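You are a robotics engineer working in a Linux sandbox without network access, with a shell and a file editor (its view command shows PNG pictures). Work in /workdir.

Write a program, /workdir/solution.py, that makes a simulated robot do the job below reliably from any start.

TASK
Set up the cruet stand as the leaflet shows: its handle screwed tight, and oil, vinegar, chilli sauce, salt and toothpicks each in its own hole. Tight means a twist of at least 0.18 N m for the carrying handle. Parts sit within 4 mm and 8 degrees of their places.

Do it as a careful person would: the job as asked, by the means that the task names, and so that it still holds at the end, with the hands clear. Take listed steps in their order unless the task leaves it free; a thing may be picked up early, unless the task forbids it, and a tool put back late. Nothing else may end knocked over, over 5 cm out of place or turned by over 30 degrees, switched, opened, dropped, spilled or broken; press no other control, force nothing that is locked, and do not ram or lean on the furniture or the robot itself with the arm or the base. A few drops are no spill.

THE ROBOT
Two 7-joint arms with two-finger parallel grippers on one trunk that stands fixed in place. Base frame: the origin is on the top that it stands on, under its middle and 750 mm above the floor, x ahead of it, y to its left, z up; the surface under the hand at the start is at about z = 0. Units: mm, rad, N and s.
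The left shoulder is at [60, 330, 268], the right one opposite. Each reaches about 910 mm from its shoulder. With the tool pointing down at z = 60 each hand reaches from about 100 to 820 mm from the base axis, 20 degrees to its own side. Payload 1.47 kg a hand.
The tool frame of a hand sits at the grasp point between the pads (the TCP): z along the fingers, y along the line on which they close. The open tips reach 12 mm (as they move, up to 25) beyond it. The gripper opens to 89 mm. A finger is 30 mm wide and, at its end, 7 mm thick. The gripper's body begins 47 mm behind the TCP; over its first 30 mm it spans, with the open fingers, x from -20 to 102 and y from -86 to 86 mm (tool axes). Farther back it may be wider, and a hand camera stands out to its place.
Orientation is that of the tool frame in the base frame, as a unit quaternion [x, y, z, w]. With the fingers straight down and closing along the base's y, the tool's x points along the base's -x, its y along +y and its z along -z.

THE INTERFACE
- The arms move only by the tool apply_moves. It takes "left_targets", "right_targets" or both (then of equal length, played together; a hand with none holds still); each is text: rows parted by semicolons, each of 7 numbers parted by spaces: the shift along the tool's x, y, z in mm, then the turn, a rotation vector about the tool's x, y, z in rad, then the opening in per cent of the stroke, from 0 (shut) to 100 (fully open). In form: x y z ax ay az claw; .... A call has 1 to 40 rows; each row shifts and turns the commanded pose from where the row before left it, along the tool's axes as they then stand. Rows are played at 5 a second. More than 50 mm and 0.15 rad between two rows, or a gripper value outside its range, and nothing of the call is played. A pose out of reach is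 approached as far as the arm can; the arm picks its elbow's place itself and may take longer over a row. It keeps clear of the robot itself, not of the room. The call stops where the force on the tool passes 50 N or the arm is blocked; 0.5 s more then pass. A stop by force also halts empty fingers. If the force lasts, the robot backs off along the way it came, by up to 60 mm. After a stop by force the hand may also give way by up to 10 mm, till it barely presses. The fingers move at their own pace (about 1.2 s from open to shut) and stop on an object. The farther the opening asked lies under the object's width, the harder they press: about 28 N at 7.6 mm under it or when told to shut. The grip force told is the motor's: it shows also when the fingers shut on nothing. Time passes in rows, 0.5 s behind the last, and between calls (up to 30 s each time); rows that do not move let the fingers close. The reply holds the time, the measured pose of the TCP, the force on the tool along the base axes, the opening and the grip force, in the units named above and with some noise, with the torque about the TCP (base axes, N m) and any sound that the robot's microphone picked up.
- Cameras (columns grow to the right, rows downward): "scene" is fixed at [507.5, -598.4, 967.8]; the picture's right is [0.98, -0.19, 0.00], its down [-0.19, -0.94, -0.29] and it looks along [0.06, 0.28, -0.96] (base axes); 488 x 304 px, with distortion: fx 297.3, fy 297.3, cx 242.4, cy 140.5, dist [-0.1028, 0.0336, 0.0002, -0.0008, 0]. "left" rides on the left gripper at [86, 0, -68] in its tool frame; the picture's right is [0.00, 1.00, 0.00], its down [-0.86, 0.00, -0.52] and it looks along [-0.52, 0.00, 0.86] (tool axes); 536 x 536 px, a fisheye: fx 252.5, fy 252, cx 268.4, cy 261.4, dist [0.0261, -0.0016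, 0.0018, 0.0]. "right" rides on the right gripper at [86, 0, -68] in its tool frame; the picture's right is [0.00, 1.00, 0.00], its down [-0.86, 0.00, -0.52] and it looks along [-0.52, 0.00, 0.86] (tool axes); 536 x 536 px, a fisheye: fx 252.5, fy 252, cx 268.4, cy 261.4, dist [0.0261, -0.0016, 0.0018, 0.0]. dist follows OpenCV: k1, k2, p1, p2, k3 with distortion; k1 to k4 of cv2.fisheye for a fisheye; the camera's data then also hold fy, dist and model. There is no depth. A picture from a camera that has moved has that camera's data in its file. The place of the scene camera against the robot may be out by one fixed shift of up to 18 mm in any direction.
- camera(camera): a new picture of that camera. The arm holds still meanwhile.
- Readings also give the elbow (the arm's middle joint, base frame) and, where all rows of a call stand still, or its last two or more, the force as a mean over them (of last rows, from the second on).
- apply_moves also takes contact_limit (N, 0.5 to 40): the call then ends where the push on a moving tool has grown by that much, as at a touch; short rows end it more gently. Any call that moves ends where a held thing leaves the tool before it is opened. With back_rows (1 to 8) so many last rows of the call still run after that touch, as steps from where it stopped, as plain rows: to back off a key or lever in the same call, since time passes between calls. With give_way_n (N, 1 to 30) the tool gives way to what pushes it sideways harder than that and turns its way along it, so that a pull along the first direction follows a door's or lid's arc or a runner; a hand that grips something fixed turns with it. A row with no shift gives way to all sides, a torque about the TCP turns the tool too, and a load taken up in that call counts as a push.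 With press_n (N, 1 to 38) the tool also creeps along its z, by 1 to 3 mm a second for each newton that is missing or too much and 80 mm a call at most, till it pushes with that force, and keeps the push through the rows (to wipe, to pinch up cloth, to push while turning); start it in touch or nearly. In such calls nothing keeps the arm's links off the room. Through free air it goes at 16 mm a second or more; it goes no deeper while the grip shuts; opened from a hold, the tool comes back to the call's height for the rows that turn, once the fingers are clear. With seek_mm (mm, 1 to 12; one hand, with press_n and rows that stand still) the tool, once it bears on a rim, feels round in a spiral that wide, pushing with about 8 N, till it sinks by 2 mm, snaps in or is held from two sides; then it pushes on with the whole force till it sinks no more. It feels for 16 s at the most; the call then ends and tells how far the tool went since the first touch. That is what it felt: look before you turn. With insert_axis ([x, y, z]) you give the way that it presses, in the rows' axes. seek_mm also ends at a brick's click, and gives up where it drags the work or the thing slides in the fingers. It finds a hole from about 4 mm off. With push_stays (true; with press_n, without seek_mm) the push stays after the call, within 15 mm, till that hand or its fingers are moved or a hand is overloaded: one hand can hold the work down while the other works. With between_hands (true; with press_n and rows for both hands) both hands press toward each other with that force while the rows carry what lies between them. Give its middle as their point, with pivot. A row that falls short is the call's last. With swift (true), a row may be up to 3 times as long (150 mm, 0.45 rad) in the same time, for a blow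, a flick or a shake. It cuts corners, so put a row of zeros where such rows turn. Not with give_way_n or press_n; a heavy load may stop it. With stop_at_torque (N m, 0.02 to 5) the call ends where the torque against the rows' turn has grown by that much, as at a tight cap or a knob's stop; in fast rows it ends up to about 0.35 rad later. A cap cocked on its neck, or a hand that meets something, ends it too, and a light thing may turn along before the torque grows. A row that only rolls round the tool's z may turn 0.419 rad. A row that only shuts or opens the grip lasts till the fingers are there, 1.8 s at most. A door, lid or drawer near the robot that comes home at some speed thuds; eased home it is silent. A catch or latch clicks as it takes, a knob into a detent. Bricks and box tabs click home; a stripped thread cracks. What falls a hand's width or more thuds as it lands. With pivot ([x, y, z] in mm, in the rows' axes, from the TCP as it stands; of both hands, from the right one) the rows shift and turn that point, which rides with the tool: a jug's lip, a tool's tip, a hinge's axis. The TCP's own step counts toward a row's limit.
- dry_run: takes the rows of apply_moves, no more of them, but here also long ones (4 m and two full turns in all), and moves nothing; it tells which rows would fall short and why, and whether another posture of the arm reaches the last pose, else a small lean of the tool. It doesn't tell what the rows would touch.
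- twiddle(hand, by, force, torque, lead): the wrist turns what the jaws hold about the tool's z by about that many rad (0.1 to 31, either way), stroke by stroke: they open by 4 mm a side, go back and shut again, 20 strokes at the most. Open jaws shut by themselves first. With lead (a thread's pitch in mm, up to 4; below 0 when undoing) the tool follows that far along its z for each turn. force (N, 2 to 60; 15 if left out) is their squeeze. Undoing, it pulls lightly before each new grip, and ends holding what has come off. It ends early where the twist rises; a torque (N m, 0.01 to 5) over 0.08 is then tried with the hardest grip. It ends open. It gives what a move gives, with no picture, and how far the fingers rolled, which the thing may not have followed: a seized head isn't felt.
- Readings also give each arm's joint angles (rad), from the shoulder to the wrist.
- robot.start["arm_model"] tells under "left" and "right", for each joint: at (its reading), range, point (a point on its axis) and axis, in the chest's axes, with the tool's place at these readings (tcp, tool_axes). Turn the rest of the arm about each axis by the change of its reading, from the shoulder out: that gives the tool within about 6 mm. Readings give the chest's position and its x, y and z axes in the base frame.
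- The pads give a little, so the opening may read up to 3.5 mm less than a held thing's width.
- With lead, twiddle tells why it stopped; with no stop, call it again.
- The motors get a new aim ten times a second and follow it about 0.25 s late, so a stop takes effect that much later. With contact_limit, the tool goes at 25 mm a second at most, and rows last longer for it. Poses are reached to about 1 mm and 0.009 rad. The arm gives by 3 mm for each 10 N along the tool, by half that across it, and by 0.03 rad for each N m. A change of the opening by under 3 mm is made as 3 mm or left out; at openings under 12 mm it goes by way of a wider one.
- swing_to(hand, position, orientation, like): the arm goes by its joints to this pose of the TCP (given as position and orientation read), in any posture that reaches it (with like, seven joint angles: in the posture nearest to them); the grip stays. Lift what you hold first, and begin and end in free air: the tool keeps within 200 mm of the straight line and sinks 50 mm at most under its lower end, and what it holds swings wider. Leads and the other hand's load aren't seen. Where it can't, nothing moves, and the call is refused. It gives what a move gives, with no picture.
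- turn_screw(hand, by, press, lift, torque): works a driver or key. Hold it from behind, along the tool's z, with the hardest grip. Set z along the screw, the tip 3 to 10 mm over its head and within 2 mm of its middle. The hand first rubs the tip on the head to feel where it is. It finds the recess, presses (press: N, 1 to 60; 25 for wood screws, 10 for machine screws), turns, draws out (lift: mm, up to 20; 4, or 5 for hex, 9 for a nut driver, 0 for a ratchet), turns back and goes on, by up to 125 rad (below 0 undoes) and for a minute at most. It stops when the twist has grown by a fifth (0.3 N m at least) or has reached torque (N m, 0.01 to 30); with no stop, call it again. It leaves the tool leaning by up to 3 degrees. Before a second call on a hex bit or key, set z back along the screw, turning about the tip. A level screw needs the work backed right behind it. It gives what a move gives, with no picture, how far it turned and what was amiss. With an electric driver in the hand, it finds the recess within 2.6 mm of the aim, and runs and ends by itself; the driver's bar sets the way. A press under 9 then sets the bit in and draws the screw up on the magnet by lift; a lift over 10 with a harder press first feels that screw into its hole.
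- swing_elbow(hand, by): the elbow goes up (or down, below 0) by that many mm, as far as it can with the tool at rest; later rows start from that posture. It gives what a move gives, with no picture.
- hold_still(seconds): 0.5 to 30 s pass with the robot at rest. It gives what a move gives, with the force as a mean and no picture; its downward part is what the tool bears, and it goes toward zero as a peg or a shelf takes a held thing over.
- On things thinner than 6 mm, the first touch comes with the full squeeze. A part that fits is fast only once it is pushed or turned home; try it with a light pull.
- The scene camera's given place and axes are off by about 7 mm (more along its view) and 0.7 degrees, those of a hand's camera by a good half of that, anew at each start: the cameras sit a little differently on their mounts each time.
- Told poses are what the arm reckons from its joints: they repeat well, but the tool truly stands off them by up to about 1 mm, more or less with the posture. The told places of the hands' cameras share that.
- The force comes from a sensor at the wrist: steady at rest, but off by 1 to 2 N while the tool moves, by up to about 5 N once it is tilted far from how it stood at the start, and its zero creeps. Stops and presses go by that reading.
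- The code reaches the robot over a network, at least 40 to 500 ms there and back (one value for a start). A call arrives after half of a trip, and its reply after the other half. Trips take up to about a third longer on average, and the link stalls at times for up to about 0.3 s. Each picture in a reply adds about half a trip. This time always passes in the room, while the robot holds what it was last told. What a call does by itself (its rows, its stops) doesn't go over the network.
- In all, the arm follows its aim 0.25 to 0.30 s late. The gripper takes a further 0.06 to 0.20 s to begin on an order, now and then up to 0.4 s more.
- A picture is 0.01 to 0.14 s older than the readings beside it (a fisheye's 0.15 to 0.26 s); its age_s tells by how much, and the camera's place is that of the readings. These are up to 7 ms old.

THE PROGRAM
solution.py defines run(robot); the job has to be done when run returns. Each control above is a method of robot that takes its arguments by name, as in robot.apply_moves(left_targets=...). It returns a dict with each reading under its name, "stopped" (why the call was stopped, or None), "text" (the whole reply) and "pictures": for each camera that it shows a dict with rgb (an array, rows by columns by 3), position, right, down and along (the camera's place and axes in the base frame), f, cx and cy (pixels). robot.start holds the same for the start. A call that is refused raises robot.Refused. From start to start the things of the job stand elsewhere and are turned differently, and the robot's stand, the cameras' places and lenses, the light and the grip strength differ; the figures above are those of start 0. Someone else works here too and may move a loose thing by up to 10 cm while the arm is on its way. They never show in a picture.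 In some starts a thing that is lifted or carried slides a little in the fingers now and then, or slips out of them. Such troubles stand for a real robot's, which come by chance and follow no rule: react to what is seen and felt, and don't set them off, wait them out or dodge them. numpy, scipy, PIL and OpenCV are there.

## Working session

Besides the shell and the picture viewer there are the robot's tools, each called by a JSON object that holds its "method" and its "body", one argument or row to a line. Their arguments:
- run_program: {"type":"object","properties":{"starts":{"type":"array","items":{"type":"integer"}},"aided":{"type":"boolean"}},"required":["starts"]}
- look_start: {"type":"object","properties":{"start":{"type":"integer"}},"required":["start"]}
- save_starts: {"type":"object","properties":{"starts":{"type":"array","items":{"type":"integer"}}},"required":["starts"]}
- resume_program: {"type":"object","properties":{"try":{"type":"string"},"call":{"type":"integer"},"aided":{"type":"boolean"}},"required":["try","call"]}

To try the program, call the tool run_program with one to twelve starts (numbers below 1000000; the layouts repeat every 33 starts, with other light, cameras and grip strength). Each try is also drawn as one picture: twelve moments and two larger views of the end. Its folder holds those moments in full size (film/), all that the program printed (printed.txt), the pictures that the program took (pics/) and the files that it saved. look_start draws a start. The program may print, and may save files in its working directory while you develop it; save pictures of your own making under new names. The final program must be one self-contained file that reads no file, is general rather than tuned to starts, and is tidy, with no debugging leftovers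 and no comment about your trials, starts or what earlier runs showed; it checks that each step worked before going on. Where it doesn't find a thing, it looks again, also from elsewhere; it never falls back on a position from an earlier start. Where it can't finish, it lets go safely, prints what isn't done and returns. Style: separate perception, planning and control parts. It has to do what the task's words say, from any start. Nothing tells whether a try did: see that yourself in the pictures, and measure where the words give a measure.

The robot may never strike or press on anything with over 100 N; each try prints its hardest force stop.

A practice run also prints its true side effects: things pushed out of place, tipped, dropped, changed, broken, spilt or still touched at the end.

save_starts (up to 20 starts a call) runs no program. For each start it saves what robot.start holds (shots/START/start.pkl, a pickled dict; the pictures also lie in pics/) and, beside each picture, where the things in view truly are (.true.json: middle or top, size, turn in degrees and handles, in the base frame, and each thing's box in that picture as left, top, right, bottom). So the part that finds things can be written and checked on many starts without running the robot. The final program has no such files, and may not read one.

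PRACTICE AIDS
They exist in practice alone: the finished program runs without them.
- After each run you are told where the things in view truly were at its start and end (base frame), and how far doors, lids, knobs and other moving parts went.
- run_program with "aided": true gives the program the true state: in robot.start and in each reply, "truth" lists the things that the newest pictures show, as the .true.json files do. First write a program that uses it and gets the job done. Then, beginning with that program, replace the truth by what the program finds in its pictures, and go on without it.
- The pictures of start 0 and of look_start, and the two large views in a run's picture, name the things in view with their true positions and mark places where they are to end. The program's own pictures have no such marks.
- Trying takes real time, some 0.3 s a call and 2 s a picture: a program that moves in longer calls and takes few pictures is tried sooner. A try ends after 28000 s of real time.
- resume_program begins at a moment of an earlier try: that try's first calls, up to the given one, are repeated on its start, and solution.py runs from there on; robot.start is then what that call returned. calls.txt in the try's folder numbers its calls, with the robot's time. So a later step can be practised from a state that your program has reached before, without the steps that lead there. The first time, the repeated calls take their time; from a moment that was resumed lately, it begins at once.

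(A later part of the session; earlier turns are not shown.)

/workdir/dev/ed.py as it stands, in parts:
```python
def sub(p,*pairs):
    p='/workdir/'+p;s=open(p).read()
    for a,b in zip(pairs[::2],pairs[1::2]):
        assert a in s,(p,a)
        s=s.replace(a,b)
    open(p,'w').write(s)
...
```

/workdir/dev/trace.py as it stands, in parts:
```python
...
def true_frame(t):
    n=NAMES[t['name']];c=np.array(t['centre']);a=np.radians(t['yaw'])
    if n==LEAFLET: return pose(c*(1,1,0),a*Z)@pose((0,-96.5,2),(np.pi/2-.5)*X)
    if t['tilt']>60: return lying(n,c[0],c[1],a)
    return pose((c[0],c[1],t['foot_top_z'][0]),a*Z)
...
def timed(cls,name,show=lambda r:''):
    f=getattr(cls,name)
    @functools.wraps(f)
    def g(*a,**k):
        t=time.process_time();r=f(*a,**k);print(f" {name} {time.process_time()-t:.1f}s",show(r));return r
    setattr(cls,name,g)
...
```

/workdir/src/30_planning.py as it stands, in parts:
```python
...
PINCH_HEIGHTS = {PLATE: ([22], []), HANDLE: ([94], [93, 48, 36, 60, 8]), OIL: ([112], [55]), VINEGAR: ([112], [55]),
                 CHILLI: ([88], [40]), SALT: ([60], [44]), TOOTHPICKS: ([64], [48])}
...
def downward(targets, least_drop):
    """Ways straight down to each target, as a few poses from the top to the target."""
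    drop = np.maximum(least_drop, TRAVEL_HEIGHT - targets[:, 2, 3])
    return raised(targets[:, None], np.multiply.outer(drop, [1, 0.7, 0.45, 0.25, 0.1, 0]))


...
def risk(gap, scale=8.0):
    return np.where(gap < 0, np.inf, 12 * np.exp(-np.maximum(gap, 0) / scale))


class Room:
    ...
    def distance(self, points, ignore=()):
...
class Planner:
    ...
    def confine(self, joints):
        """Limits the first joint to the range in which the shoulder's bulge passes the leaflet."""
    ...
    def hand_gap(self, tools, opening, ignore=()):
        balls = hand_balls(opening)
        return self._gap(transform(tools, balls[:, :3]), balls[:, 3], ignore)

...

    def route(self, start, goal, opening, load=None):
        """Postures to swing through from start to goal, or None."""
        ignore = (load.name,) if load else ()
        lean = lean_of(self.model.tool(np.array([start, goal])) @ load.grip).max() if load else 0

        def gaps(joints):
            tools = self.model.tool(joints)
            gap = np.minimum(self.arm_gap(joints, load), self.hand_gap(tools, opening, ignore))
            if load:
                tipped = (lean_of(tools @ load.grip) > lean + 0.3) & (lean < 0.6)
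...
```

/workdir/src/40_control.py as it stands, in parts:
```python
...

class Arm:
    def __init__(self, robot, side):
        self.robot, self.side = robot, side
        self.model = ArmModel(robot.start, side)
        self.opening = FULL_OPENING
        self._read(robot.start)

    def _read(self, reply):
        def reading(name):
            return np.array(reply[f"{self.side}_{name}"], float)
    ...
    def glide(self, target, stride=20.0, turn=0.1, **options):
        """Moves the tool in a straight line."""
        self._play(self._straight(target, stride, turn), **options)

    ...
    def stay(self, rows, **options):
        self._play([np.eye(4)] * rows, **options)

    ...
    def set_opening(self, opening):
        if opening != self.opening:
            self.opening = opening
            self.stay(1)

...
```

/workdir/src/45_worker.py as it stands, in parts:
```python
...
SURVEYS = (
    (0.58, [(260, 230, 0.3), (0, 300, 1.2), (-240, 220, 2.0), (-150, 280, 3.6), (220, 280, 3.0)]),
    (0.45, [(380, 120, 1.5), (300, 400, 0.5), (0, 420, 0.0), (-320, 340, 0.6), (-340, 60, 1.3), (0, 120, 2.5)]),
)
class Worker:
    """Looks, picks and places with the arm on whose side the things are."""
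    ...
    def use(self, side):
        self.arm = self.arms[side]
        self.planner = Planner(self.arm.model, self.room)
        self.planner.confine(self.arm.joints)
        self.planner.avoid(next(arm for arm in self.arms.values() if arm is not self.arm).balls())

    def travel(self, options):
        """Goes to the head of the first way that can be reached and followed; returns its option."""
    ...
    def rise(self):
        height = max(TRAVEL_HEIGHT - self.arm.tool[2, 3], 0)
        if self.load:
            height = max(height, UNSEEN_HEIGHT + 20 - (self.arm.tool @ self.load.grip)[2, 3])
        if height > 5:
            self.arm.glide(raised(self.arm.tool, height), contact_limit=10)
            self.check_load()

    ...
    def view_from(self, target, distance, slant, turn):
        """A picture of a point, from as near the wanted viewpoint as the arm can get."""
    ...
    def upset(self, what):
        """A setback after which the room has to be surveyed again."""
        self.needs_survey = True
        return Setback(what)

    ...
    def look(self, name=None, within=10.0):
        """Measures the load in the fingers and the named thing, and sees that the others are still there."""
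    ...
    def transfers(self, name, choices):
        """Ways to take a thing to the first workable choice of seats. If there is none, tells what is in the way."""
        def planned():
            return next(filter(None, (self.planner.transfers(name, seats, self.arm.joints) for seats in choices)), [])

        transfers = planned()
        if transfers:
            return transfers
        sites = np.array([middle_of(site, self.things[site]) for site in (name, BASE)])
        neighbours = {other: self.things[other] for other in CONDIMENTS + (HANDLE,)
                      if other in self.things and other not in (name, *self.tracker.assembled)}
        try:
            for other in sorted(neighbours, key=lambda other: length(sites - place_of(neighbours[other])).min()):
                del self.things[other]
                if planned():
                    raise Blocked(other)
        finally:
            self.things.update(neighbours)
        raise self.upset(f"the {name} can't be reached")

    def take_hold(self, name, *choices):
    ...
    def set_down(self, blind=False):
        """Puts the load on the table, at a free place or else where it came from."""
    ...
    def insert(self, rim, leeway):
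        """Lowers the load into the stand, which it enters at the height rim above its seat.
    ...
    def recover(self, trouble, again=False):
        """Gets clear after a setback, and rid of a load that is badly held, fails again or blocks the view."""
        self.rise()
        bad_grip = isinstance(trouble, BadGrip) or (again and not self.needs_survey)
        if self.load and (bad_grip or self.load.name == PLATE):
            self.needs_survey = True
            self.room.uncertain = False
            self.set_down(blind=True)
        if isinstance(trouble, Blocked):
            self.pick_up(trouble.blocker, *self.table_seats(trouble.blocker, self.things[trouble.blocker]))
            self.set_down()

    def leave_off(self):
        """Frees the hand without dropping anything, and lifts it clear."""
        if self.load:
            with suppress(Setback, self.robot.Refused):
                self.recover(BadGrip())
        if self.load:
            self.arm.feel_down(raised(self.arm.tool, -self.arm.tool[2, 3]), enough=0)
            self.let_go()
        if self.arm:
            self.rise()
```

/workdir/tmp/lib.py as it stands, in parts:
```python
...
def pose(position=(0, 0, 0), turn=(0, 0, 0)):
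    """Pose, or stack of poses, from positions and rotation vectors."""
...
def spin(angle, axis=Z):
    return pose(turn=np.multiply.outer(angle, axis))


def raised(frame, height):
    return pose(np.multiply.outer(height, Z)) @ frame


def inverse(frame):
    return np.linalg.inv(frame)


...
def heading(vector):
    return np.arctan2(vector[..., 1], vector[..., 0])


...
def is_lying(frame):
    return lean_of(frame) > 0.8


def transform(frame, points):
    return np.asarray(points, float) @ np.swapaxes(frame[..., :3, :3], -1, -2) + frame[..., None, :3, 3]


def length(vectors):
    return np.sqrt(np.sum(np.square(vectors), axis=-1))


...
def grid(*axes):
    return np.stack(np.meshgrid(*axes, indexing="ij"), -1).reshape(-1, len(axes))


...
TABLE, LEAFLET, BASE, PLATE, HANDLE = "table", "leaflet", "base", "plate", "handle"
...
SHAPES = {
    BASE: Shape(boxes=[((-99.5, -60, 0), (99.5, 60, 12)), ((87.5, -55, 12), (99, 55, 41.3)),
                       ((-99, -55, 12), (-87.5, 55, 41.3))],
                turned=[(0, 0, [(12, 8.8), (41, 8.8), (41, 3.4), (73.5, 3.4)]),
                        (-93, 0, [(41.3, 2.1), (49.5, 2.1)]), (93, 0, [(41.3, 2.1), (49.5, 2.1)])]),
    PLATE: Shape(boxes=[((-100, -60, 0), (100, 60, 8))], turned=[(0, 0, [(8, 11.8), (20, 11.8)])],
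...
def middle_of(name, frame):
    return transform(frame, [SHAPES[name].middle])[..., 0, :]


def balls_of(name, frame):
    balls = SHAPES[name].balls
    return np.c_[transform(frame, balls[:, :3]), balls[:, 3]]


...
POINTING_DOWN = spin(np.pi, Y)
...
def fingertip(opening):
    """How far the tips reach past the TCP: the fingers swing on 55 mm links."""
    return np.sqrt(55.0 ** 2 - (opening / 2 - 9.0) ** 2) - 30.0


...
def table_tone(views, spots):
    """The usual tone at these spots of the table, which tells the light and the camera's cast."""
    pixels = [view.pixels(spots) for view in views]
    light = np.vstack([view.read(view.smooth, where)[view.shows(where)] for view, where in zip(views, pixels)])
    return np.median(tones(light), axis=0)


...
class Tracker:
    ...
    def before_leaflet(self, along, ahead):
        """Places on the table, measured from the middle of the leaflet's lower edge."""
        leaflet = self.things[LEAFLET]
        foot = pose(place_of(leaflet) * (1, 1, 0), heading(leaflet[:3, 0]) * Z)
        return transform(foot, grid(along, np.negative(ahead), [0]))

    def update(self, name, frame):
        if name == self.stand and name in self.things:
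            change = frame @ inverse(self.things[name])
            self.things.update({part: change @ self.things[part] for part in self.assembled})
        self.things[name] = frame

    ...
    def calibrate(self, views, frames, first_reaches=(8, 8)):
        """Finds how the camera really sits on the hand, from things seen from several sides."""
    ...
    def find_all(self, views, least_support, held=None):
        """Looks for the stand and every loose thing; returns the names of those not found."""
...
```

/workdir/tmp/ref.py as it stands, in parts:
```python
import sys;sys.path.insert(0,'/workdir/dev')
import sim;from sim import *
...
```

View /workdir/runs/037_start357/film.png

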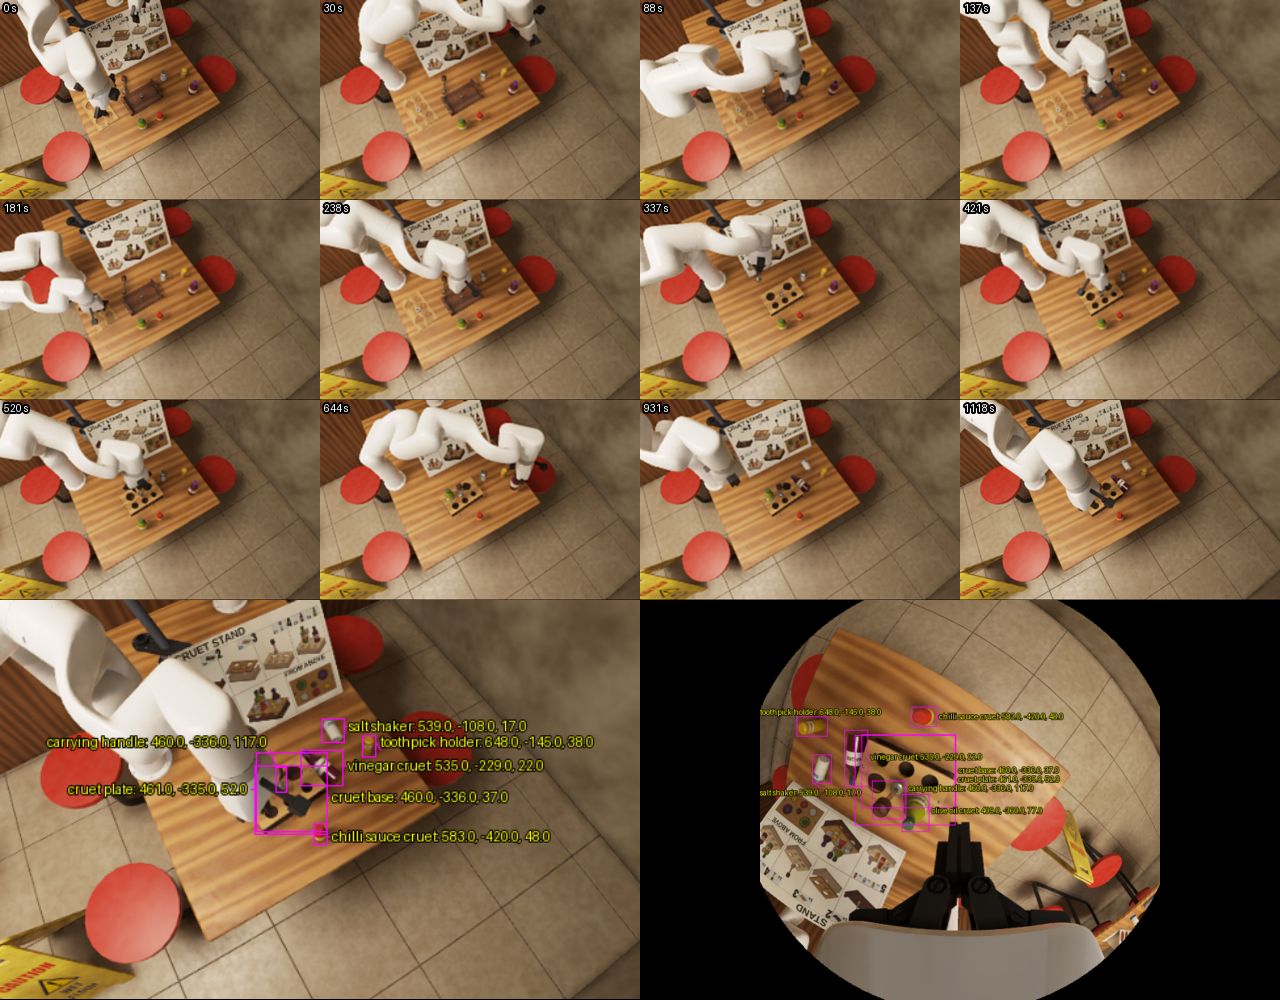

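```bash
cd /workdir; ls runs/037_start357 runs/037_start357/film; ls runs/037_start357/pics | tail -8; cat dev/drops2.py
```

```text
runs/037_start357:
calls.txt
film
film.png
pics
printed.txt
solution.py

runs/037_start357/film:
00_0s.png
01_30s.png
02_88s.png
03_137s.png
04_181s.png
05_238s.png
06_337s.png
07_421s.png
08_520s.png
09_644s.png
10_931s.png
11_1118s.png
485_right.json
485_right.png
488_right.json
488_right.png
491_right.json
491_right.png
494_right.json
494_right.png

# ---------------- dev: practice drops in mid-carry ----------------
_swing=Worker.swing;DROP={}
def swing(self,posture):
    if 'rng' not in DROP:
        DROP['rng']=np.random.default_rng(int(time.time()));DROP['names']=[PLATE]*2
    if self.load and self.load.name in DROP['names'] and not self.room.uncertain and length(place_of(self.arm.model.tool(posture)-self.things[BASE])[:2])<120:
        DROP['names'].remove(self.load.name)
        self.arm.swing(self.arm.joints+DROP['rng'].uniform(.4,1)*(posture-self.arm.joints))
        print('DROP',self.load.name,place_of(self.arm.tool@self.load.grip))
        self.arm.set_opening(release_opening(self.load));self.arm.settle();self.arm.set_opening(0);self.check_load()
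    return _swing(self,posture)
Worker.swing=swing
def fit_handle(worker): print('Plate done');raise SystemExit
ATTEMPTS=6
```

```bash
cd /workdir && cp -r src tmp/src_run037 && cat dev/drops.py; awk '$2>630 && $2<760' runs/037_start357/calls.txt | tr '\n' ';' | cut -c1-1500
cat > tmp/e.py <<'E'
import sys;sys.path.insert(0,'/workdir/dev')
from ed import *
sub('src/30_planning.py','''    def route(self, start, goal, opening, load=None):
''','''    def rolls(self, name, joints):
        """Options for laying the shut fingertips on a lying thing, and for each the stroke that rolls it away."""
        frame, radius = self.room.things[name], SHAPES[name].radius
        side, flip, lean, lead = grid([-np.pi / 2, np.pi / 2], [0, np.pi], [0, 0.25, 0.5], [10, 5, 0]).T
        axle = pose(transform(frame, [PINCH_HEIGHTS[name][1][0] * Z])[0], np.outer(heading(frame[:3, 2]) + side, Z))

        def touching(rolled):
            """The fingertips, 30 mm wide, move along the thing's top as far as it moves along the table."""
            tips = pose(np.outer(rolled - lead, X) + (radius + fingertip(0)) * Z) @ spin(flip) @ POINTING_DOWN
            return axle @ pose(np.outer(rolled, X)) @ spin(lean, Y) @ tips

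        start, end = touching(0 * lead), touching(lead + 10)
        ways = np.hstack([downward(start, 70), end[:, None]])
        balls = balls_of(name, frame)
        rolled = balls[:, :3] + ((lead + 10)[:, None] * axle[:, :3, 0])[:, None]
        room = np.min(self.room.distance(rolled, (name, TABLE)) - balls[:, 3], axis=1)
        costs = risk(self.hand_gap(ways, 0, (name,)).min(axis=1) - 1) + 4 * lean - np.minimum(room, 35) \\
            + 0.1 * length(rolled.mean(axis=1) - self.room.ground.mean(axis=0))
        options = self.options(ways, np.where(room > 2, costs, np.inf), joints)
        return [option._replace(way=option.way[:-1]) for option in options], inverse(start) @ end

    def route(self, start, goal, opening, load=None):
''')
sub('src/40_control.py','''class Arm:
''','''class Hemmed(Setback):
    """A lying thing has to be rolled into the open first."""

    def __init__(self, name):
        super().__init__(f"the {name} lies where the fingers can't get round it")
        self.name = name


class Arm:
''')
sub('src/45_worker.py','''        raise self.upset(f"the {name} can't be reached")
''','''        raise Hemmed(name) if is_lying(self.things[name]) else self.upset(f"the {name} can't be reached")
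''','''            self.set_down()

    def leave_off''','''            self.set_down()
        if isinstance(trouble, Hemmed):
            self.roll_clear(trouble.name)

    def roll_clear(self, name):
        """Rolls a lying thing a little way under the shut fingertips, which also keep it from running off."""
        options, strokes = self.planner.rolls(name, self.arm.joints)
        option = self.travel(options)
        self.arm.set_opening(0)
        touch = inverse(self.things[name]) @ option.way[-1]
        self.look(name)
        self.glide(self.things[name] @ touch @ pose(-4 * Z), contact_limit=4)
        self.needs_survey = True
        self.arm.stay(5, press_n=3)
        self.arm.glide(self.arm.tool @ strokes[option.index], stride=1.5, press_n=3)
        self.arm.glide(raised(self.arm.tool, 10), stride=2)
        self.rise()

    def leave_off''')
E
python tmp/e.py
cat > dev/res.py <<'E'


# resume with a half-built stand, from the truth
_prepare=Worker.prepare
def prepare(self):
    self.things[LEAFLET]=true_frame(dict(name='leaflet',centre=LEAF[0],yaw=LEAF[1]))
    self.use('left' if self.things[LEAFLET][1,2]>0 else 'right');self.arm.opening=self.arm.width
    self.rise();views=[]
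    for along,ahead,turn in SURVEYS[0][1]:
        views.append(self.view_from(self.tracker.before_leaflet([self.arm.model.outward*along],[ahead])[0],430,.3,turn))
    self.things.update({n:true_frame(t) for n,t in TRUTH.items() if n!=LEAFLET})
    self.tracker.table=table_tone(views,self.tracker.before_leaflet(range(-250,251,10),range(30,380,10)))
    self.tracker.calibrate(views,{n:f for n,f in self.things.items() if n not in(LEAFLET,BASE)},(12,8))
    self.tracker.assembled+=DONE;self.tracker.find_all(views,.58);self.room.uncertain=False;self.needs_survey=False
    self.room.ground=np.array([middle_of(n,f)*(1,1,0) for n,f in self.things.items() if n!=LEAFLET]);self.planner.confine(self.arm.joints)
Worker.prepare=prepare
def fit_handle(worker): worker.twist=.2
timed(Planner,'rolls',lambda r:[(round(float(t.cost),1),int(t.index)) for t in r[0][:3]])
E
echo 'LEAF=([322,-44,133],46);DONE=[PLATE,HANDLE,OIL]' > tmp/cfg.py; dev/build.sh dev/trace.py dev/res.py tmp/cfg.py
```

```text
# ---------------- dev: practice drops in mid-carry ----------------
_swing=Worker.swing;DROP={}
def swing(self,posture):
    if 'rng' not in DROP:
        DROP['rng']=np.random.default_rng(int(time.time()));DROP['names']=list(DROP['rng'].choice(list(SEATS),3,replace=False))
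    if self.load and self.load.name in DROP['names'] and not self.room.uncertain and length(place_of(self.arm.model.tool(posture)-self.things[BASE])[:2])<120:
        DROP['names'].remove(self.load.name)
        self.arm.swing(self.arm.joints+DROP['rng'].uniform(.25,1)*(posture-self.arm.joints))
        print('DROP',self.load.name,place_of(self.arm.tool@self.load.grip))
        self.arm.set_opening(release_opening(self.load));self.arm.settle();self.arm.set_opening(0);self.check_load()
    return _swing(self,posture)
Worker.swing=swing
287 631.2 s apply_moves;288 632.5 s hold_still;289 632.8 s camera;290 634.9 s apply_moves;291 636.2 s hold_still;292 636.5 s camera;293 639.4 s apply_moves;294 641.1 s apply_moves;295 643.2 s apply_moves;296 644.4 s hold_still;297 644.7 s camera;298 647.2 s swing_to;299 648.0 s swing_to;300 650.1 s swing_to;301 652.0 s swing_to;302 653.2 s hold_still;303 653.5 s camera;304 656.4 s swing_to;305 657.9 s swing_to;306 659.2 s hold_still;307 659.4 s camera;308 662.2 s swing_to;309 663.5 s hold_still;310 663.7 s camera;311 667.5 s swing_to;312 668.8 s hold_still;313 669.1 s camera;314 671.3 s swing_to;315 672.6 s hold_still;316 672.9 s camera;317 706.7 s swing_to;318 708.0 s hold_still;319 708.2 s camera;320 710.4 s swing_to;321 712.7 s swing_to;322 713.9 s hold_still;323 714.1 s camera;324 716.8 s swing_to;325 718.1 s hold_still;326 718.3 s camera;327 722.1 s swing_to;328 723.4 s hold_still;329 723.6 s camera;330 725.5 s swing_to;331 726.9 s swing_to;332 728.1 s hold_still;333 728.4 s camera;
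```

```bash
cd /workdir && ls src dev tmp | head -100 && wc -l src/* && diff -r src tmp/src_run037
```

```text
dev:
armview.py
base.py
boss.py
build.sh
caltest.py
cam.py
colours.py
ctx.sh
dbg1.py
dbg2.py
dbg3.py
det1.py
det2.py
drops.py
drops2.py
e1.py
e2.py
e3.py
e4.py
e5.py
e6.py
e7.py
e8.py
e9.py
ed.py
geo.py
giveup.py
gridv.py
kin.py
leaf0.py
leaf1.py
leaf2.py
maps.py
mont.py
moved.py
only_survey.py
prof.py
refind.py
replay.py
res.py
sim.py
simmove.py
stop_plate.py
stub.py
summ.sh
supstat.py
trace.py
unwrap.py
zoom.py

src:
10_models.py
20_perception.py
22_fit.py
24_detect.py
30_planning.py
40_control.py
45_worker.py
50_job.py

tmp:
a.py
blocked.py
cfg.py
colours.pkl
e.py
final_a.py
geo.pkl
geo2.pkl
hunts.py
leaf.png
leaf2.png
leafM.npy
leafv.py
leafv2.py
lib.py
m.png
m0.png
m1.png
m2.png
mont.py
o0
o1
pc.txt
po.txt
ps.txt
pt.txt
ref.py
simmove.txt
sol_keep.py
src_run020
src_run030
src_run037
tab.py
  369 src/10_models.py
  142 src/20_perception.py
  159 src/22_fit.py
  256 src/24_detect.py
  323 src/30_planning.py
  125 src/40_control.py
  359 src/45_worker.py
  127 src/50_job.py
 1860 total
diff -r src/30_planning.py tmp/src_run037/30_planning.py
245,265d244
<     def rolls(self, name, joints):
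<         """Options for laying the shut fingertips on a lying thing, and for each the stroke that rolls it away."""
<         frame, radius = self.room.things[name], SHAPES[name].radius
<         side, flip, lean, lead = grid([-np.pi / 2, np.pi / 2], [0, np.pi], [0, 0.25, 0.5], [10, 5, 0]).T
<         axle = pose(transform(frame, [PINCH_HEIGHTS[name][1][0] * Z])[0], np.outer(heading(frame[:3, 2]) + side, Z))
< 
<         def touching(rolled):
<             """The fingertips, 30 mm wide, move along the thing's top as far as it moves along the table."""
<             tips = pose(np.outer(rolled - lead, X) + (radius + fingertip(0)) * Z) @ spin(flip) @ POINTING_DOWN
<             return axle @ pose(np.outer(rolled, X)) @ spin(lean, Y) @ tips
< 
<         start, end = touching(0 * lead), touching(lead + 10)
<         ways = np.hstack([downward(start, 70), end[:, None]])
<         balls = balls_of(name, frame)
<         rolled = balls[:, :3] + ((lead + 10)[:, None] * axle[:, :3, 0])[:, None]
<         room = np.min(self.room.distance(rolled, (name, TABLE)) - balls[:, 3], axis=1)
<         costs = risk(self.hand_gap(ways, 0, (name,)).min(axis=1) - 1) + 4 * lean - np.minimum(room, 35) \
<             + 0.1 * length(rolled.mean(axis=1) - self.room.ground.mean(axis=0))
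<         options = self.options(ways, np.where(room > 2, costs, np.inf), joints)
<         return [option._replace(way=option.way[:-1]) for option in options], inverse(start) @ end
< 
diff -r src/40_control.py tmp/src_run037/40_control.py
23,30d22
< class Hemmed(Setback):
<     """A lying thing has to be rolled into the open first."""
< 
<     def __init__(self, name):
<         super().__init__(f"the {name} lies where the fingers can't get round it")
<         self.name = name
< 
< 
diff -r src/45_worker.py tmp/src_run037/45_worker.py
207c207
<         raise Hemmed(name) if is_lying(self.things[name]) else self.upset(f"the {name} can't be reached")
---
>         raise self.upset(f"the {name} can't be reached")
333,348d332
<         if isinstance(trouble, Hemmed):
<             self.roll_clear(trouble.name)
< 
<     def roll_clear(self, name):
<         """Rolls a lying thing a little way under the shut fingertips, which also keep it from running off."""
<         options, strokes = self.planner.rolls(name, self.arm.joints)
<         option = self.travel(options)
<         self.arm.set_opening(0)
<         touch = inverse(self.things[name]) @ option.way[-1]
<         self.look(name)
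<         self.glide(self.things[name] @ touch @ pose(-4 * Z), contact_limit=4)
<         self.needs_survey = True
<         self.arm.stay(5, press_n=3)
<         self.arm.glide(self.arm.tool @ strokes[option.index], stride=1.5, press_n=3)
<         self.arm.glide(raised(self.arm.tool, 10), stride=2)
<         self.rise()
```

```bash
cd /workdir && cat src/40_control.py src/45_worker.py src/50_job.py
```

```text
# ======================================================================================
# CONTROL: the arms and grippers, and the moves that are made with them by sight and touch
# ======================================================================================

class Setback(Exception):
    """A step didn't work; a fresh look and another go may mend it."""


class BadGrip(Setback):
    """The load has to be put down and taken anew."""


class Blocked(Setback):
    """Another thing has to be put aside first."""

    def __init__(self, blocker):
        super().__init__(f"the {blocker} is in the way")
        self.blocker = blocker


class Hemmed(Setback):
    """A lying thing has to be rolled into the open first."""

    def __init__(self, name):
        super().__init__(f"the {name} lies where the fingers can't get round it")
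        self.name = name


class Arm:
    def __init__(self, robot, side):
        self.robot, self.side = robot, side
        self.model = ArmModel(robot.start, side)
        self.opening = FULL_OPENING
        self._read(robot.start)

    def _read(self, reply):
        def reading(name):
            return np.array(reply[f"{self.side}_{name}"], float)

        self.tool = pose(reading("position"), Rotation.from_quat(reading("orientation")).as_rotvec())
        self.joints, self.width = reading("joint angles"), float(reading("width"))
        self.torque, self.stopped = reading("torque"), reply.get("stopped")

    def balls(self):
        hand = hand_balls(self.width)
        return np.vstack([np.c_[self.model.centres(self.joints), self.model.ball_radii],
                          np.c_[transform(self.tool, hand[:, :3]), hand[:, 3]]])

    def _targets(self, steps):
        claw = np.clip(100 * self.opening / FULL_OPENING, 0, 100)
        rows = [" ".join(f"{value:.5f}" for value in (*place_of(step), *turn_of(step), claw)) for step in steps]
        return {f"{self.side}_targets": ";".join(rows)}

    def _play(self, steps, **options):
        self._read(self.robot.apply_moves(**self._targets(steps), **options))

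    def _straight(self, target, stride, turn):
        """Equal steps along a straight line from the tool's pose to the target."""
        change = inverse(self.tool) @ target
        count = np.clip(np.ceil(max(length(place_of(change)) / stride, length(turn_of(change)) / turn)), 1, 40)
        share = np.linspace(0, 1, int(count) + 1)[:, None]
        path = pose(share * place_of(change), share * turn_of(change))
        return inverse(path[:-1]) @ path[1:]

    def can_glide(self, target):
        return "fall short" not in self.robot.dry_run(**self._targets(self._straight(target, 25, 0.1)))["text"]

    def glide(self, target, stride=20.0, turn=0.1, **options):
        """Moves the tool in a straight line."""
        self._play(self._straight(target, stride, turn), **options)

    def feel_down(self, target, enough):
        """Lowers the tool toward the target until something bears it, or until it stops near enough.

        A brief rub on the way doesn't end the move.
        """
        for _ in range(6):
            height = self.tool[2, 3]
            self.glide(target, stride=2.5, contact_limit=4)
            if self.tool[2, 3] < target[2, 3] + enough or self.tool[2, 3] > height - 1.5:
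                return

    def seek_down(self):
        """Feels round for the hole on whose rim the load has caught, and presses it in."""
        self.stay(2, press_n=8, seek_mm=3, insert_axis=(-self.tool[2, :3]).tolist())

    def stay(self, rows, **options):
        self._play([np.eye(4)] * rows, **options)

    def swing(self, joints):
        """Goes straight in joint space, in short swings, or shorter ones if it has to; tells whether it got there."""
        for fineness in (1, 2.5, 6):
            pieces = fineness * np.max(np.abs(joints - self.joints) / (0.9, 0.6, 0.9, 0.7, 1.2, 1.0, 2.5))
            with suppress(self.robot.Refused):
                return all(map(self._swing_once, np.linspace(self.joints, joints, int(np.ceil(pieces)) + 1)[1:]))
        return False

    def _swing_once(self, joints):
        tool = self.model.tool(joints)
        self._read(self.robot.swing_to(hand=self.side, position=place_of(tool).tolist(), like=joints.tolist(),
                                       orientation=Rotation.from_matrix(tool[:3, :3]).as_quat().tolist()))
        return not self.stopped and np.max(np.abs(self.joints - joints)) < 0.25

    def set_opening(self, opening):
        if opening != self.opening:
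            self.opening = opening
            self.stay(1)

    @property
    def roll(self):
        """Turn of the last joint about the tool's z."""
        return self.model.senses[6] * self.joints[6]

    def roll_by(self, angle, step, **options):
        count = int(np.ceil(abs(angle) / step)) or 1
        self._play([spin(angle / count)] * count, **options)

    def settle(self):
        self._read(self.robot.hold_still(seconds=0.5))

    def picture(self):
        self.settle()
        return self.robot.camera(camera=self.side)["pictures"][self.side]


# The usual round of looks and a wider one: the share of a thing's outline that has to be seen,
# and the viewpoints as (along the leaflet, ahead of it, turn of the hand).
SURVEYS = (
    (0.58, [(260, 230, 0.3), (0, 300, 1.2), (-240, 220, 2.0), (-150, 280, 3.6), (220, 280, 3.0)]),
    (0.45, [(380, 120, 1.5), (300, 400, 0.5), (0, 420, 0.0), (-320, 340, 0.6), (-340, 60, 1.3), (0, 120, 2.5)]),
)


class Worker:
    """Looks, picks and places with the arm on whose side the things are."""

    def __init__(self, robot):
        self.robot = robot
        self.arms = {side: Arm(robot, side) for side in ("left", "right")}
        self.tracker = Tracker()
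        self.things = self.tracker.things
        self.room = Room(self.things)
        self.needs_survey = True
        self.arm = self.planner = None
        self.load = self.origin = None  # what is in the fingers, and the pose that it was taken from
        self.home = None  # where the last survey found the stand
        self.twist = 0.0  # that the handle has borne

    # ---- getting about

    def use(self, side):
        self.arm = self.arms[side]
        self.planner = Planner(self.arm.model, self.room)
        self.planner.confine(self.arm.joints)
        self.planner.avoid(next(arm for arm in self.arms.values() if arm is not self.arm).balls())

    def travel(self, options):
        """Goes to the head of the first way that can be reached and followed; returns its option."""
        failed = []
        for option in options:
            if len(failed) < 8 and all(length((option.joints - other)[:3]) > 0.5 for other in failed):
                route = self.planner.route(self.arm.joints, option.joints, self.arm.width, self.load)
                arrived = route is not None and all(self.swing(posture) for posture in route)
                if arrived and (len(option.way) == 1 or self.arm.can_glide(option.way[-1])):
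                    return option
                failed.append(option.joints)
        raise self.upset("no clear way was found")

    def swing(self, posture):
        arrived = self.arm.swing(posture)
        self.check_load()
        return arrived

    def glide(self, target, **options):
        self.arm.glide(target, **options)
        self.check_load()
        if length(place_of(self.arm.tool) - place_of(target)) > 3.5:
            raise self.upset("the hand was stopped on its way")

    def rise(self):
        height = max(TRAVEL_HEIGHT - self.arm.tool[2, 3], 0)
        if self.load:
            height = max(height, UNSEEN_HEIGHT + 20 - (self.arm.tool @ self.load.grip)[2, 3])
        if height > 5:
            self.arm.glide(raised(self.arm.tool, height), contact_limit=10)
            self.check_load()

    # ---- looking

    def view_of(self, picture, *more_balls):
        balls = np.vstack([arm.balls() for arm in self.arms.values()] + list(more_balls))
        return View(picture, balls, self.tracker.mount_error)

    def view(self, past_load=False):
        picture = self.arm.picture()
        self.check_load()
        if past_load and self.load:
            return self.view_of(picture, balls_of(self.load.name, self.things[self.load.name]))
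        return self.view_of(picture)

    def view_from(self, target, distance, slant, turn):
        """A picture of a point, from as near the wanted viewpoint as the arm can get."""
        wanted = distance, slant, heading(target - self.arm.model.shoulder) + self.arm.model.outward * turn
        offsets = [0, 60, 130], [0, -0.25, 0.25], np.radians([0, -30, 30, -60, 60, -100, 100, -140, 140, 180])
        tools = viewpoints(target, *[value + np.array(offset) for value, offset in zip(wanted, offsets)])
        costs = np.abs(grid(*offsets)) @ (0.04, 5, 4)
        self.travel(self.planner.stations(tools, self.arm.joints, self.arm.width, self.load, costs))
        return self.view(past_load=True)

    def views_of_stand(self):
        """Close pictures from three sides."""
        stand = self.tracker.stand
        target, distance = place_of(self.things[stand]) + 20 * Z, 230 if stand == BASE else 270
        return [self.view_from(target, distance, 0.45, turn) for turn in (3.6, 1.8, 0)]

    def prepare(self):
        """Finds the leaflet, which faces the work, and moves the other arm out of the way."""
        views = [self.view_of(picture) for picture in self.robot.start["pictures"].values()]
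        for _ in range(4):
            leaflet = find_leaflet(views)
            if leaflet is not None:
                break
            for arm in self.arms.values():
                arm.glide(raised(arm.tool, max(380 - arm.tool[2, 3], 0)), contact_limit=5)
                arm.roll_by(wrapped(arm.roll + 1.7, 5.6) - arm.roll, 0.3)
                views.append(self.view_of(arm.picture()))
        else:
            raise Setback("the leaflet is nowhere to be seen")
        self.things[LEAFLET] = leaflet
        side, idle = ("left", "right") if leaflet[1, 2] > 0 else ("right", "left")
        self.use(idle)
        self.planner.outer_limit = 600
        spots = pose(grid([330, 400], self.arm.model.outward * np.array([260, 330]), [430]))
        parks = (spots[:, None] @ SPINS[::3] @ POINTING_DOWN).reshape(-1, 4, 4)
        self.travel(self.planner.stations(parks, self.arm.joints, self.arm.width))
        self.use(side)

    def survey(self):
        """Finds all things anew. Those that aren't seen anywhere drop out of self.things."""
        self.room.uncertain = True
        views = []
        for least_support, stops in SURVEYS:
            for along, ahead, turn in stops:
                target = self.tracker.before_leaflet([self.arm.model.outward * along], [ahead])[0]
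                views.append(self.view_from(target, 430, 0.3, turn))
            missing = self.tracker.find_all(views, least_support, self.load and self.load.name)
            if not missing:
                break
        self.planner.confine(self.arm.joints)
        if self.tracker.stand in missing:
            raise Setback(f"the {self.tracker.stand} is nowhere to be seen")
        if self.room.ground is None:
            self.room.ground = np.array([middle_of(name, frame) * (1, 1, 0)
                                         for name, frame in self.things.items() if name != LEAFLET])
        self.room.uncertain = False
        if self.tracker.stand == BASE:
            views += self.views_of_stand()
            self.expect(views[-1:], BASE)
            frames = {name: frame for name, frame in self.things.items() if name != LEAFLET}
            self.things.update({name: seen.frame for name, seen in self.tracker.calibrate(views, frames).items()})
        self.home = place_of(self.things[BASE])
        self.needs_survey = False

    def upset(self, what):
        """A setback after which the room has to be surveyed again."""
        self.needs_survey = True
        return Setback(what)

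    def expect(self, views, name, within=10.0):
        """Measures a thing where it was seen last."""
        before = self.things[name]
        seen = self.tracker.confirm(views, name, resting(name, before, 4))
        if not seen or shift(name, before, self.things[name]) > within:
            raise self.upset(f"the {name} is no longer where it was")

    def look(self, name=None, within=10.0):
        """Measures the load in the fingers and the named thing, and sees that the others are still there."""
        view = self.view()
        held = self.load and self.load.name
        if held:
            if not self.tracker.confirm([view], held, pinched(self.things[held], self.arm.tool), if_hidden=True):
                raise BadGrip(f"the {held} has shifted too far in the fingers")
            self.load = Load(held, inverse(self.arm.tool) @ self.things[held])
        if name:
            self.expect([view], name, within)
        for other in self.tracker.loose() if held != PLATE else ():
            if other in self.things and other not in (name, held) and self.tracker.is_gone(view, other):
                raise self.upset(f"the {other} is no longer where it was")

    def verify(self, name):
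        """Sees that a part sits in its place, from here or else from other sides."""
        for look in (lambda: [self.view()], self.views_of_stand):
            views = look()
            if self.tracker.confirm(views, PLATE, resting(PLATE, self.things[PLATE], 4)) \
                    and self.tracker.sits_in_place(views, name):
                return
        if name != PLATE:
            self.tracker.assembled.remove(name)
        raise self.upset(f"the {name} isn't seen in its place")

    # ---- handling

    def check_load(self):
        if self.load:
            name = self.load.name
            self.things[name] = self.arm.tool @ self.load.grip
            if self.arm.width < 3:
                self.load = None
                del self.things[name]
                raise self.upset(f"the {name} is not in the fingers")

    def transfers(self, name, choices):
        """Ways to take a thing to the first workable choice of seats. If there is none, tells what is in the way."""
        def planned():
            return next(filter(None, (self.planner.transfers(name, seats, self.arm.joints) for seats in choices)), [])

        transfers = planned()
        if transfers:
            return transfers
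        sites = np.array([middle_of(site, self.things[site]) for site in (name, BASE)])
        neighbours = {other: self.things[other] for other in CONDIMENTS + (HANDLE,)
                      if other in self.things and other not in (name, *self.tracker.assembled)}
        try:
            for other in sorted(neighbours, key=lambda other: length(sites - place_of(neighbours[other])).min()):
                del self.things[other]
                if planned():
                    raise Blocked(other)
        finally:
            self.things.update(neighbours)
        raise Hemmed(name) if is_lying(self.things[name]) else self.upset(f"the {name} can't be reached")

    def take_hold(self, name, *choices):
        """Grips a thing by sight, so that it can go to one of the seats of the first workable choice."""
        transfers = self.transfers(name, choices)
        option = self.travel([transfer.pick for transfer in transfers])
        self.arm.set_opening(next(transfer.opening for transfer in transfers if transfer.pick is option))
        grip = inverse(option.way[-1]) @ self.things[name]
        self.look(name)
        self.glide(raised(self.things[name] @ inverse(grip), 45), contact_limit=6)
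        self.look(name)
        self.glide(self.things[name] @ inverse(grip), contact_limit=4)
        self.origin = self.things[name]
        self.arm.set_opening(0)
        self.load = Load(name, inverse(self.arm.tool) @ self.things[name])
        self.check_load()
        return option.way

    def pick_up(self, name, *choices):
        way = self.take_hold(name, *choices)
        self.glide(raised(self.arm.tool, way[0, 2, 3] - way[-1, 2, 3]), stride=12)
        self.look()

    def carry(self, *choices):
        """Takes the load to above one of the seats of the first workable choice; returns that seat."""
        for seats in choices:
            placings = self.planner.placings(self.load, seats, self.arm.joints)
            if placings:
                return seats[self.travel(placings).index]
        raise BadGrip(f"the {self.load.name} can't be put down as it is held")

    def hover(self, seat, height):
        """Brings the load to a height above a seat, if the hand has room there as the load now sits in it."""
        if not np.isfinite(self.planner.landings(self.load, seat[None], margin=-1)[1][0]):
            raise Setback(f"the {self.load.name} has slid in the fingers")
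        self.glide(raised(seat, height) @ inverse(self.load.grip), contact_limit=6)

    def lower(self, seat):
        """Lowers the load until it is borne; returns how far above the seat it then is."""
        self.arm.feel_down(raised(seat, -8) @ inverse(self.load.grip), enough=9.5)
        return self.height_above(seat)

    def height_above(self, seat):
        self.check_load()
        return self.things[self.load.name][2, 3] - seat[2, 3]

    def let_go(self):
        load, self.load = self.load, None
        self.withdraw(release_opening(load))

    def withdraw(self, opening):
        self.arm.set_opening(opening)
        self.arm.glide(raised(self.arm.tool, max(70, TRAVEL_HEIGHT - self.arm.tool[2, 3])), contact_limit=8)

    def table_seats(self, name, near):
        """Where a thing may be put on the table: standing if it can be, else lying."""
        if name == PLATE:
            return []
        toward = heading(self.arm.model.shoulder - self.room.ground.mean(axis=0))
        attitudes = [np.eye(4)], [lying(name, 0, 0, toward + turn) for turn in (-0.9, 0, 0.9)]
        return [self.room.free_seats(name, middle_of(name, near), attitude) for attitude in attitudes]

    def set_down(self, blind=False):
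        """Puts the load on the table, at a free place or else where it came from."""
        name = self.load.name
        seat = self.carry(*self.table_seats(name, self.origin), *raised(self.origin, [[0], [3], [7]]))
        for _ in range(0 if blind else 2):
            self.look()
            self.hover(seat, 15)
        if self.lower(seat) > 10:
            raise self.upset(f"something is in the way of the {name}")
        self.let_go()
        self.things[name] = seat

    def insert(self, rim, leeway):
        """Lowers the load into the stand, which it enters at the height rim above its seat.

        Returns the seat and how far above it the load has stopped.
        """
        stand = self.tracker.stand
        seat = inverse(self.things[stand]) @ self.carry(self.things[stand] @ SEATS[self.load.name])
        for _ in range(2):
            self.look(stand if stand == PLATE else None)  # the plate in the hand hides the base
            self.hover(self.things[stand] @ seat, rim + 8)
        seat = self.things[stand] @ seat
        height = self.lower(seat)
        if leeway < height < rim + 3:
            self.arm.seek_down()
            height = self.height_above(seat)
        return seat, height

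    @contextmanager
    def holding_knob(self):
        """Holds the mounted handle by its knob; gives the angle by which the hand can roll.

        The light stand follows the fingers, so they aim a little toward its home, lest it creep away.
        """
        options, sweeps = self.planner.strokes(self.arm.joints)
        option = self.travel(options)
        grip = inverse(self.things[PLATE]) @ option.way[-1]
        self.arm.set_opening(KNOB_OPENING)
        self.look(PLATE, within=30)  # the last stroke may have turned it along
        homeward = np.clip((self.home - place_of(self.things[BASE])) / 2, -2, 2) * (1, 1, 0)
        try:
            self.glide(pose(homeward) @ self.things[PLATE] @ grip, contact_limit=4)
            self.arm.set_opening(0)
            if abs(self.arm.width - 2 * SHAPES[HANDLE].radius) > 5:
                self.tracker.assembled.remove(HANDLE)
                raise self.upset("the handle's knob is not in the fingers")
            yield sweeps[option.index]
        finally:
            self.withdraw(KNOB_OPENING)

    # ---- mending

    def recover(self, trouble, again=False):
        """Gets clear after a setback, and rid of a load that is badly held, fails again or blocks the view."""
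        self.rise()
        bad_grip = isinstance(trouble, BadGrip) or (again and not self.needs_survey)
        if self.load and (bad_grip or self.load.name == PLATE):
            self.needs_survey = True
            self.room.uncertain = False
            self.set_down(blind=True)
        if isinstance(trouble, Blocked):
            self.pick_up(trouble.blocker, *self.table_seats(trouble.blocker, self.things[trouble.blocker]))
            self.set_down()
        if isinstance(trouble, Hemmed):
            self.roll_clear(trouble.name)

    def roll_clear(self, name):
        """Rolls a lying thing a little way under the shut fingertips, which also keep it from running off."""
        options, strokes = self.planner.rolls(name, self.arm.joints)
        option = self.travel(options)
        self.arm.set_opening(0)
        touch = inverse(self.things[name]) @ option.way[-1]
        self.look(name)
        self.glide(self.things[name] @ touch @ pose(-4 * Z), contact_limit=4)
        self.needs_survey = True
        self.arm.stay(5, press_n=3)
        self.arm.glide(self.arm.tool @ strokes[option.index], stride=1.5, press_n=3)
        self.arm.glide(raised(self.arm.tool, 10), stride=2)
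        self.rise()

    def leave_off(self):
        """Frees the hand without dropping anything, and lifts it clear."""
        if self.load:
            with suppress(Setback, self.robot.Refused):
                self.recover(BadGrip())
        if self.load:
            self.arm.feel_down(raised(self.arm.tool, -self.arm.tool[2, 3]), enough=0)
            self.let_go()
        if self.arm:
            self.rise()


# ======================================================================================
# THE JOB
# ======================================================================================

TIGHT = 0.18  # N m
PRESS = 6  # N on the handle while it is turned, so that the light stand doesn't turn along
ATTEMPTS = 10  # for each step

# How far above its seat a part begins to enter the stand, and how far above it may come to rest.
# The handle rests on the first turn of its thread.
ENTRIES = {PLATE: (STUD_TOP - WALL_TOP, 3), HANDLE: (STUD_TOP - WALL_TOP - BOSS_TOP, 9)} \
    | {name: (WALL_TOP + PLATE_THICKNESS - FLOOR_TOP, 6) for name in CONDIMENTS}


def install(worker, name):
    """Brings a part to its seat in the stand and keeps hold of it there. One that lies is stood up first."""
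    if worker.load and worker.load.name != name:
        worker.set_down()
    if name not in worker.things:
        raise worker.upset(f"the {name} is nowhere to be seen")
    if is_lying(worker.origin if worker.load else worker.things[name]):
        if not worker.load:
            worker.pick_up(name, *worker.table_seats(name, worker.things[name]))
        worker.set_down()
        if is_lying(worker.things[name]):
            raise Setback(f"the {name} had to be laid in the open first")
    if not worker.load:
        worker.pick_up(name, worker.things[worker.tracker.stand] @ SEATS[name])
    rim, leeway = ENTRIES[name]
    seat, height = worker.insert(rim, leeway)
    if not -5 < height < leeway:
        raise Setback(f"the {name} didn't come to rest in its place")
    worker.tracker.assembled.append(name)
    worker.things[name] = seat


def run_in(worker):
    """Spins the handle down its thread, stroke by stroke, until it meets resistance."""
    for _ in range(20):
        with worker.holding_knob() as sweep:
            worker.arm.stay(2, press_n=PRESS)
            worker.arm.roll_by(sweep, 0.25, press_n=PRESS, stop_at_torque=0.15)
            if worker.arm.stopped:
                return
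    raise Setback("the handle turns without end")


def tighten(worker, wanted):
    """One slow stroke, up to the wanted twist; returns the twist that two readings at least have shown."""
    twists = [0.0, 0.0]
    with worker.holding_knob():
        idle = worker.arm.torque[2]
        worker.arm.stay(2, press_n=PRESS)
        while len(twists) < 14 and twists[-2] < wanted:
            worker.arm.roll_by(0.1, 0.05, press_n=PRESS)
            twists = sorted(twists + [worker.arm.torque[2] - idle])
    return twists[-2]


def fit_handle(worker):
    """Mounts the handle and screws it tight, with as much to spare as the fingers can give."""
    if HANDLE not in worker.tracker.assembled:
        install(worker, HANDLE)
        worker.let_go()
        run_in(worker)
    twists = []
    for wanted in TIGHT * np.linspace(1.4, 1.0, 9):
        twists.append(tighten(worker, wanted))
        if max(twists) >= wanted:
            break
        if twists[-1] < TIGHT / 2:
            run_in(worker)
    worker.verify(HANDLE)
    worker.twist = max(twists)


def fit_part(worker, name):
    if name not in worker.tracker.assembled:
        install(worker, name)
        worker.let_go()
    worker.verify(name)


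def inspect(worker):
    """Looks the stand over from all sides; returns the parts that aren't seen in their places."""
    views = worker.views_of_stand()
    worker.expect(views, PLATE)
    tracker = worker.tracker
    return [name for name in SEATS if name not in tracker.assembled or not tracker.sits_in_place(views, name)]


def persist(worker, step):
    """Works at a step until it is done, mending what goes wrong on the way."""
    troubles = []
    for _ in range(ATTEMPTS):
        try:
            if troubles:
                worker.recover(troubles[-1], again=str(troubles[-1]) in map(str, troubles[:-1]))
            if worker.needs_survey:
                worker.survey()
            return step(worker)
        except (Setback, worker.robot.Refused) as setback:
            print(f"Setback: {setback}.")
            troubles.append(setback)
    raise troubles[-1]


def run(robot):
    worker = Worker(robot)
    undone = list(SEATS)  # in the leaflet's order
    try:
        worker.prepare()
        for _ in range(3):
            while undone:
                persist(worker, fit_handle if undone[0] == HANDLE else partial(fit_part, name=undone[0]))
                del undone[0]
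            undone = persist(worker, inspect)
            if not undone:
                verdict = "tight" if worker.twist >= TIGHT else "NOT tight enough"
                print(f"All parts are in their places. The handle is {verdict}, at {worker.twist:.2f} N m.")
                return
    except (Setback, robot.Refused) as setback:
        print(f"Giving up: {setback}.")
    worker.leave_off()
    print(f"Not done: {', '.join(undone) or 'the last check'}.")
```

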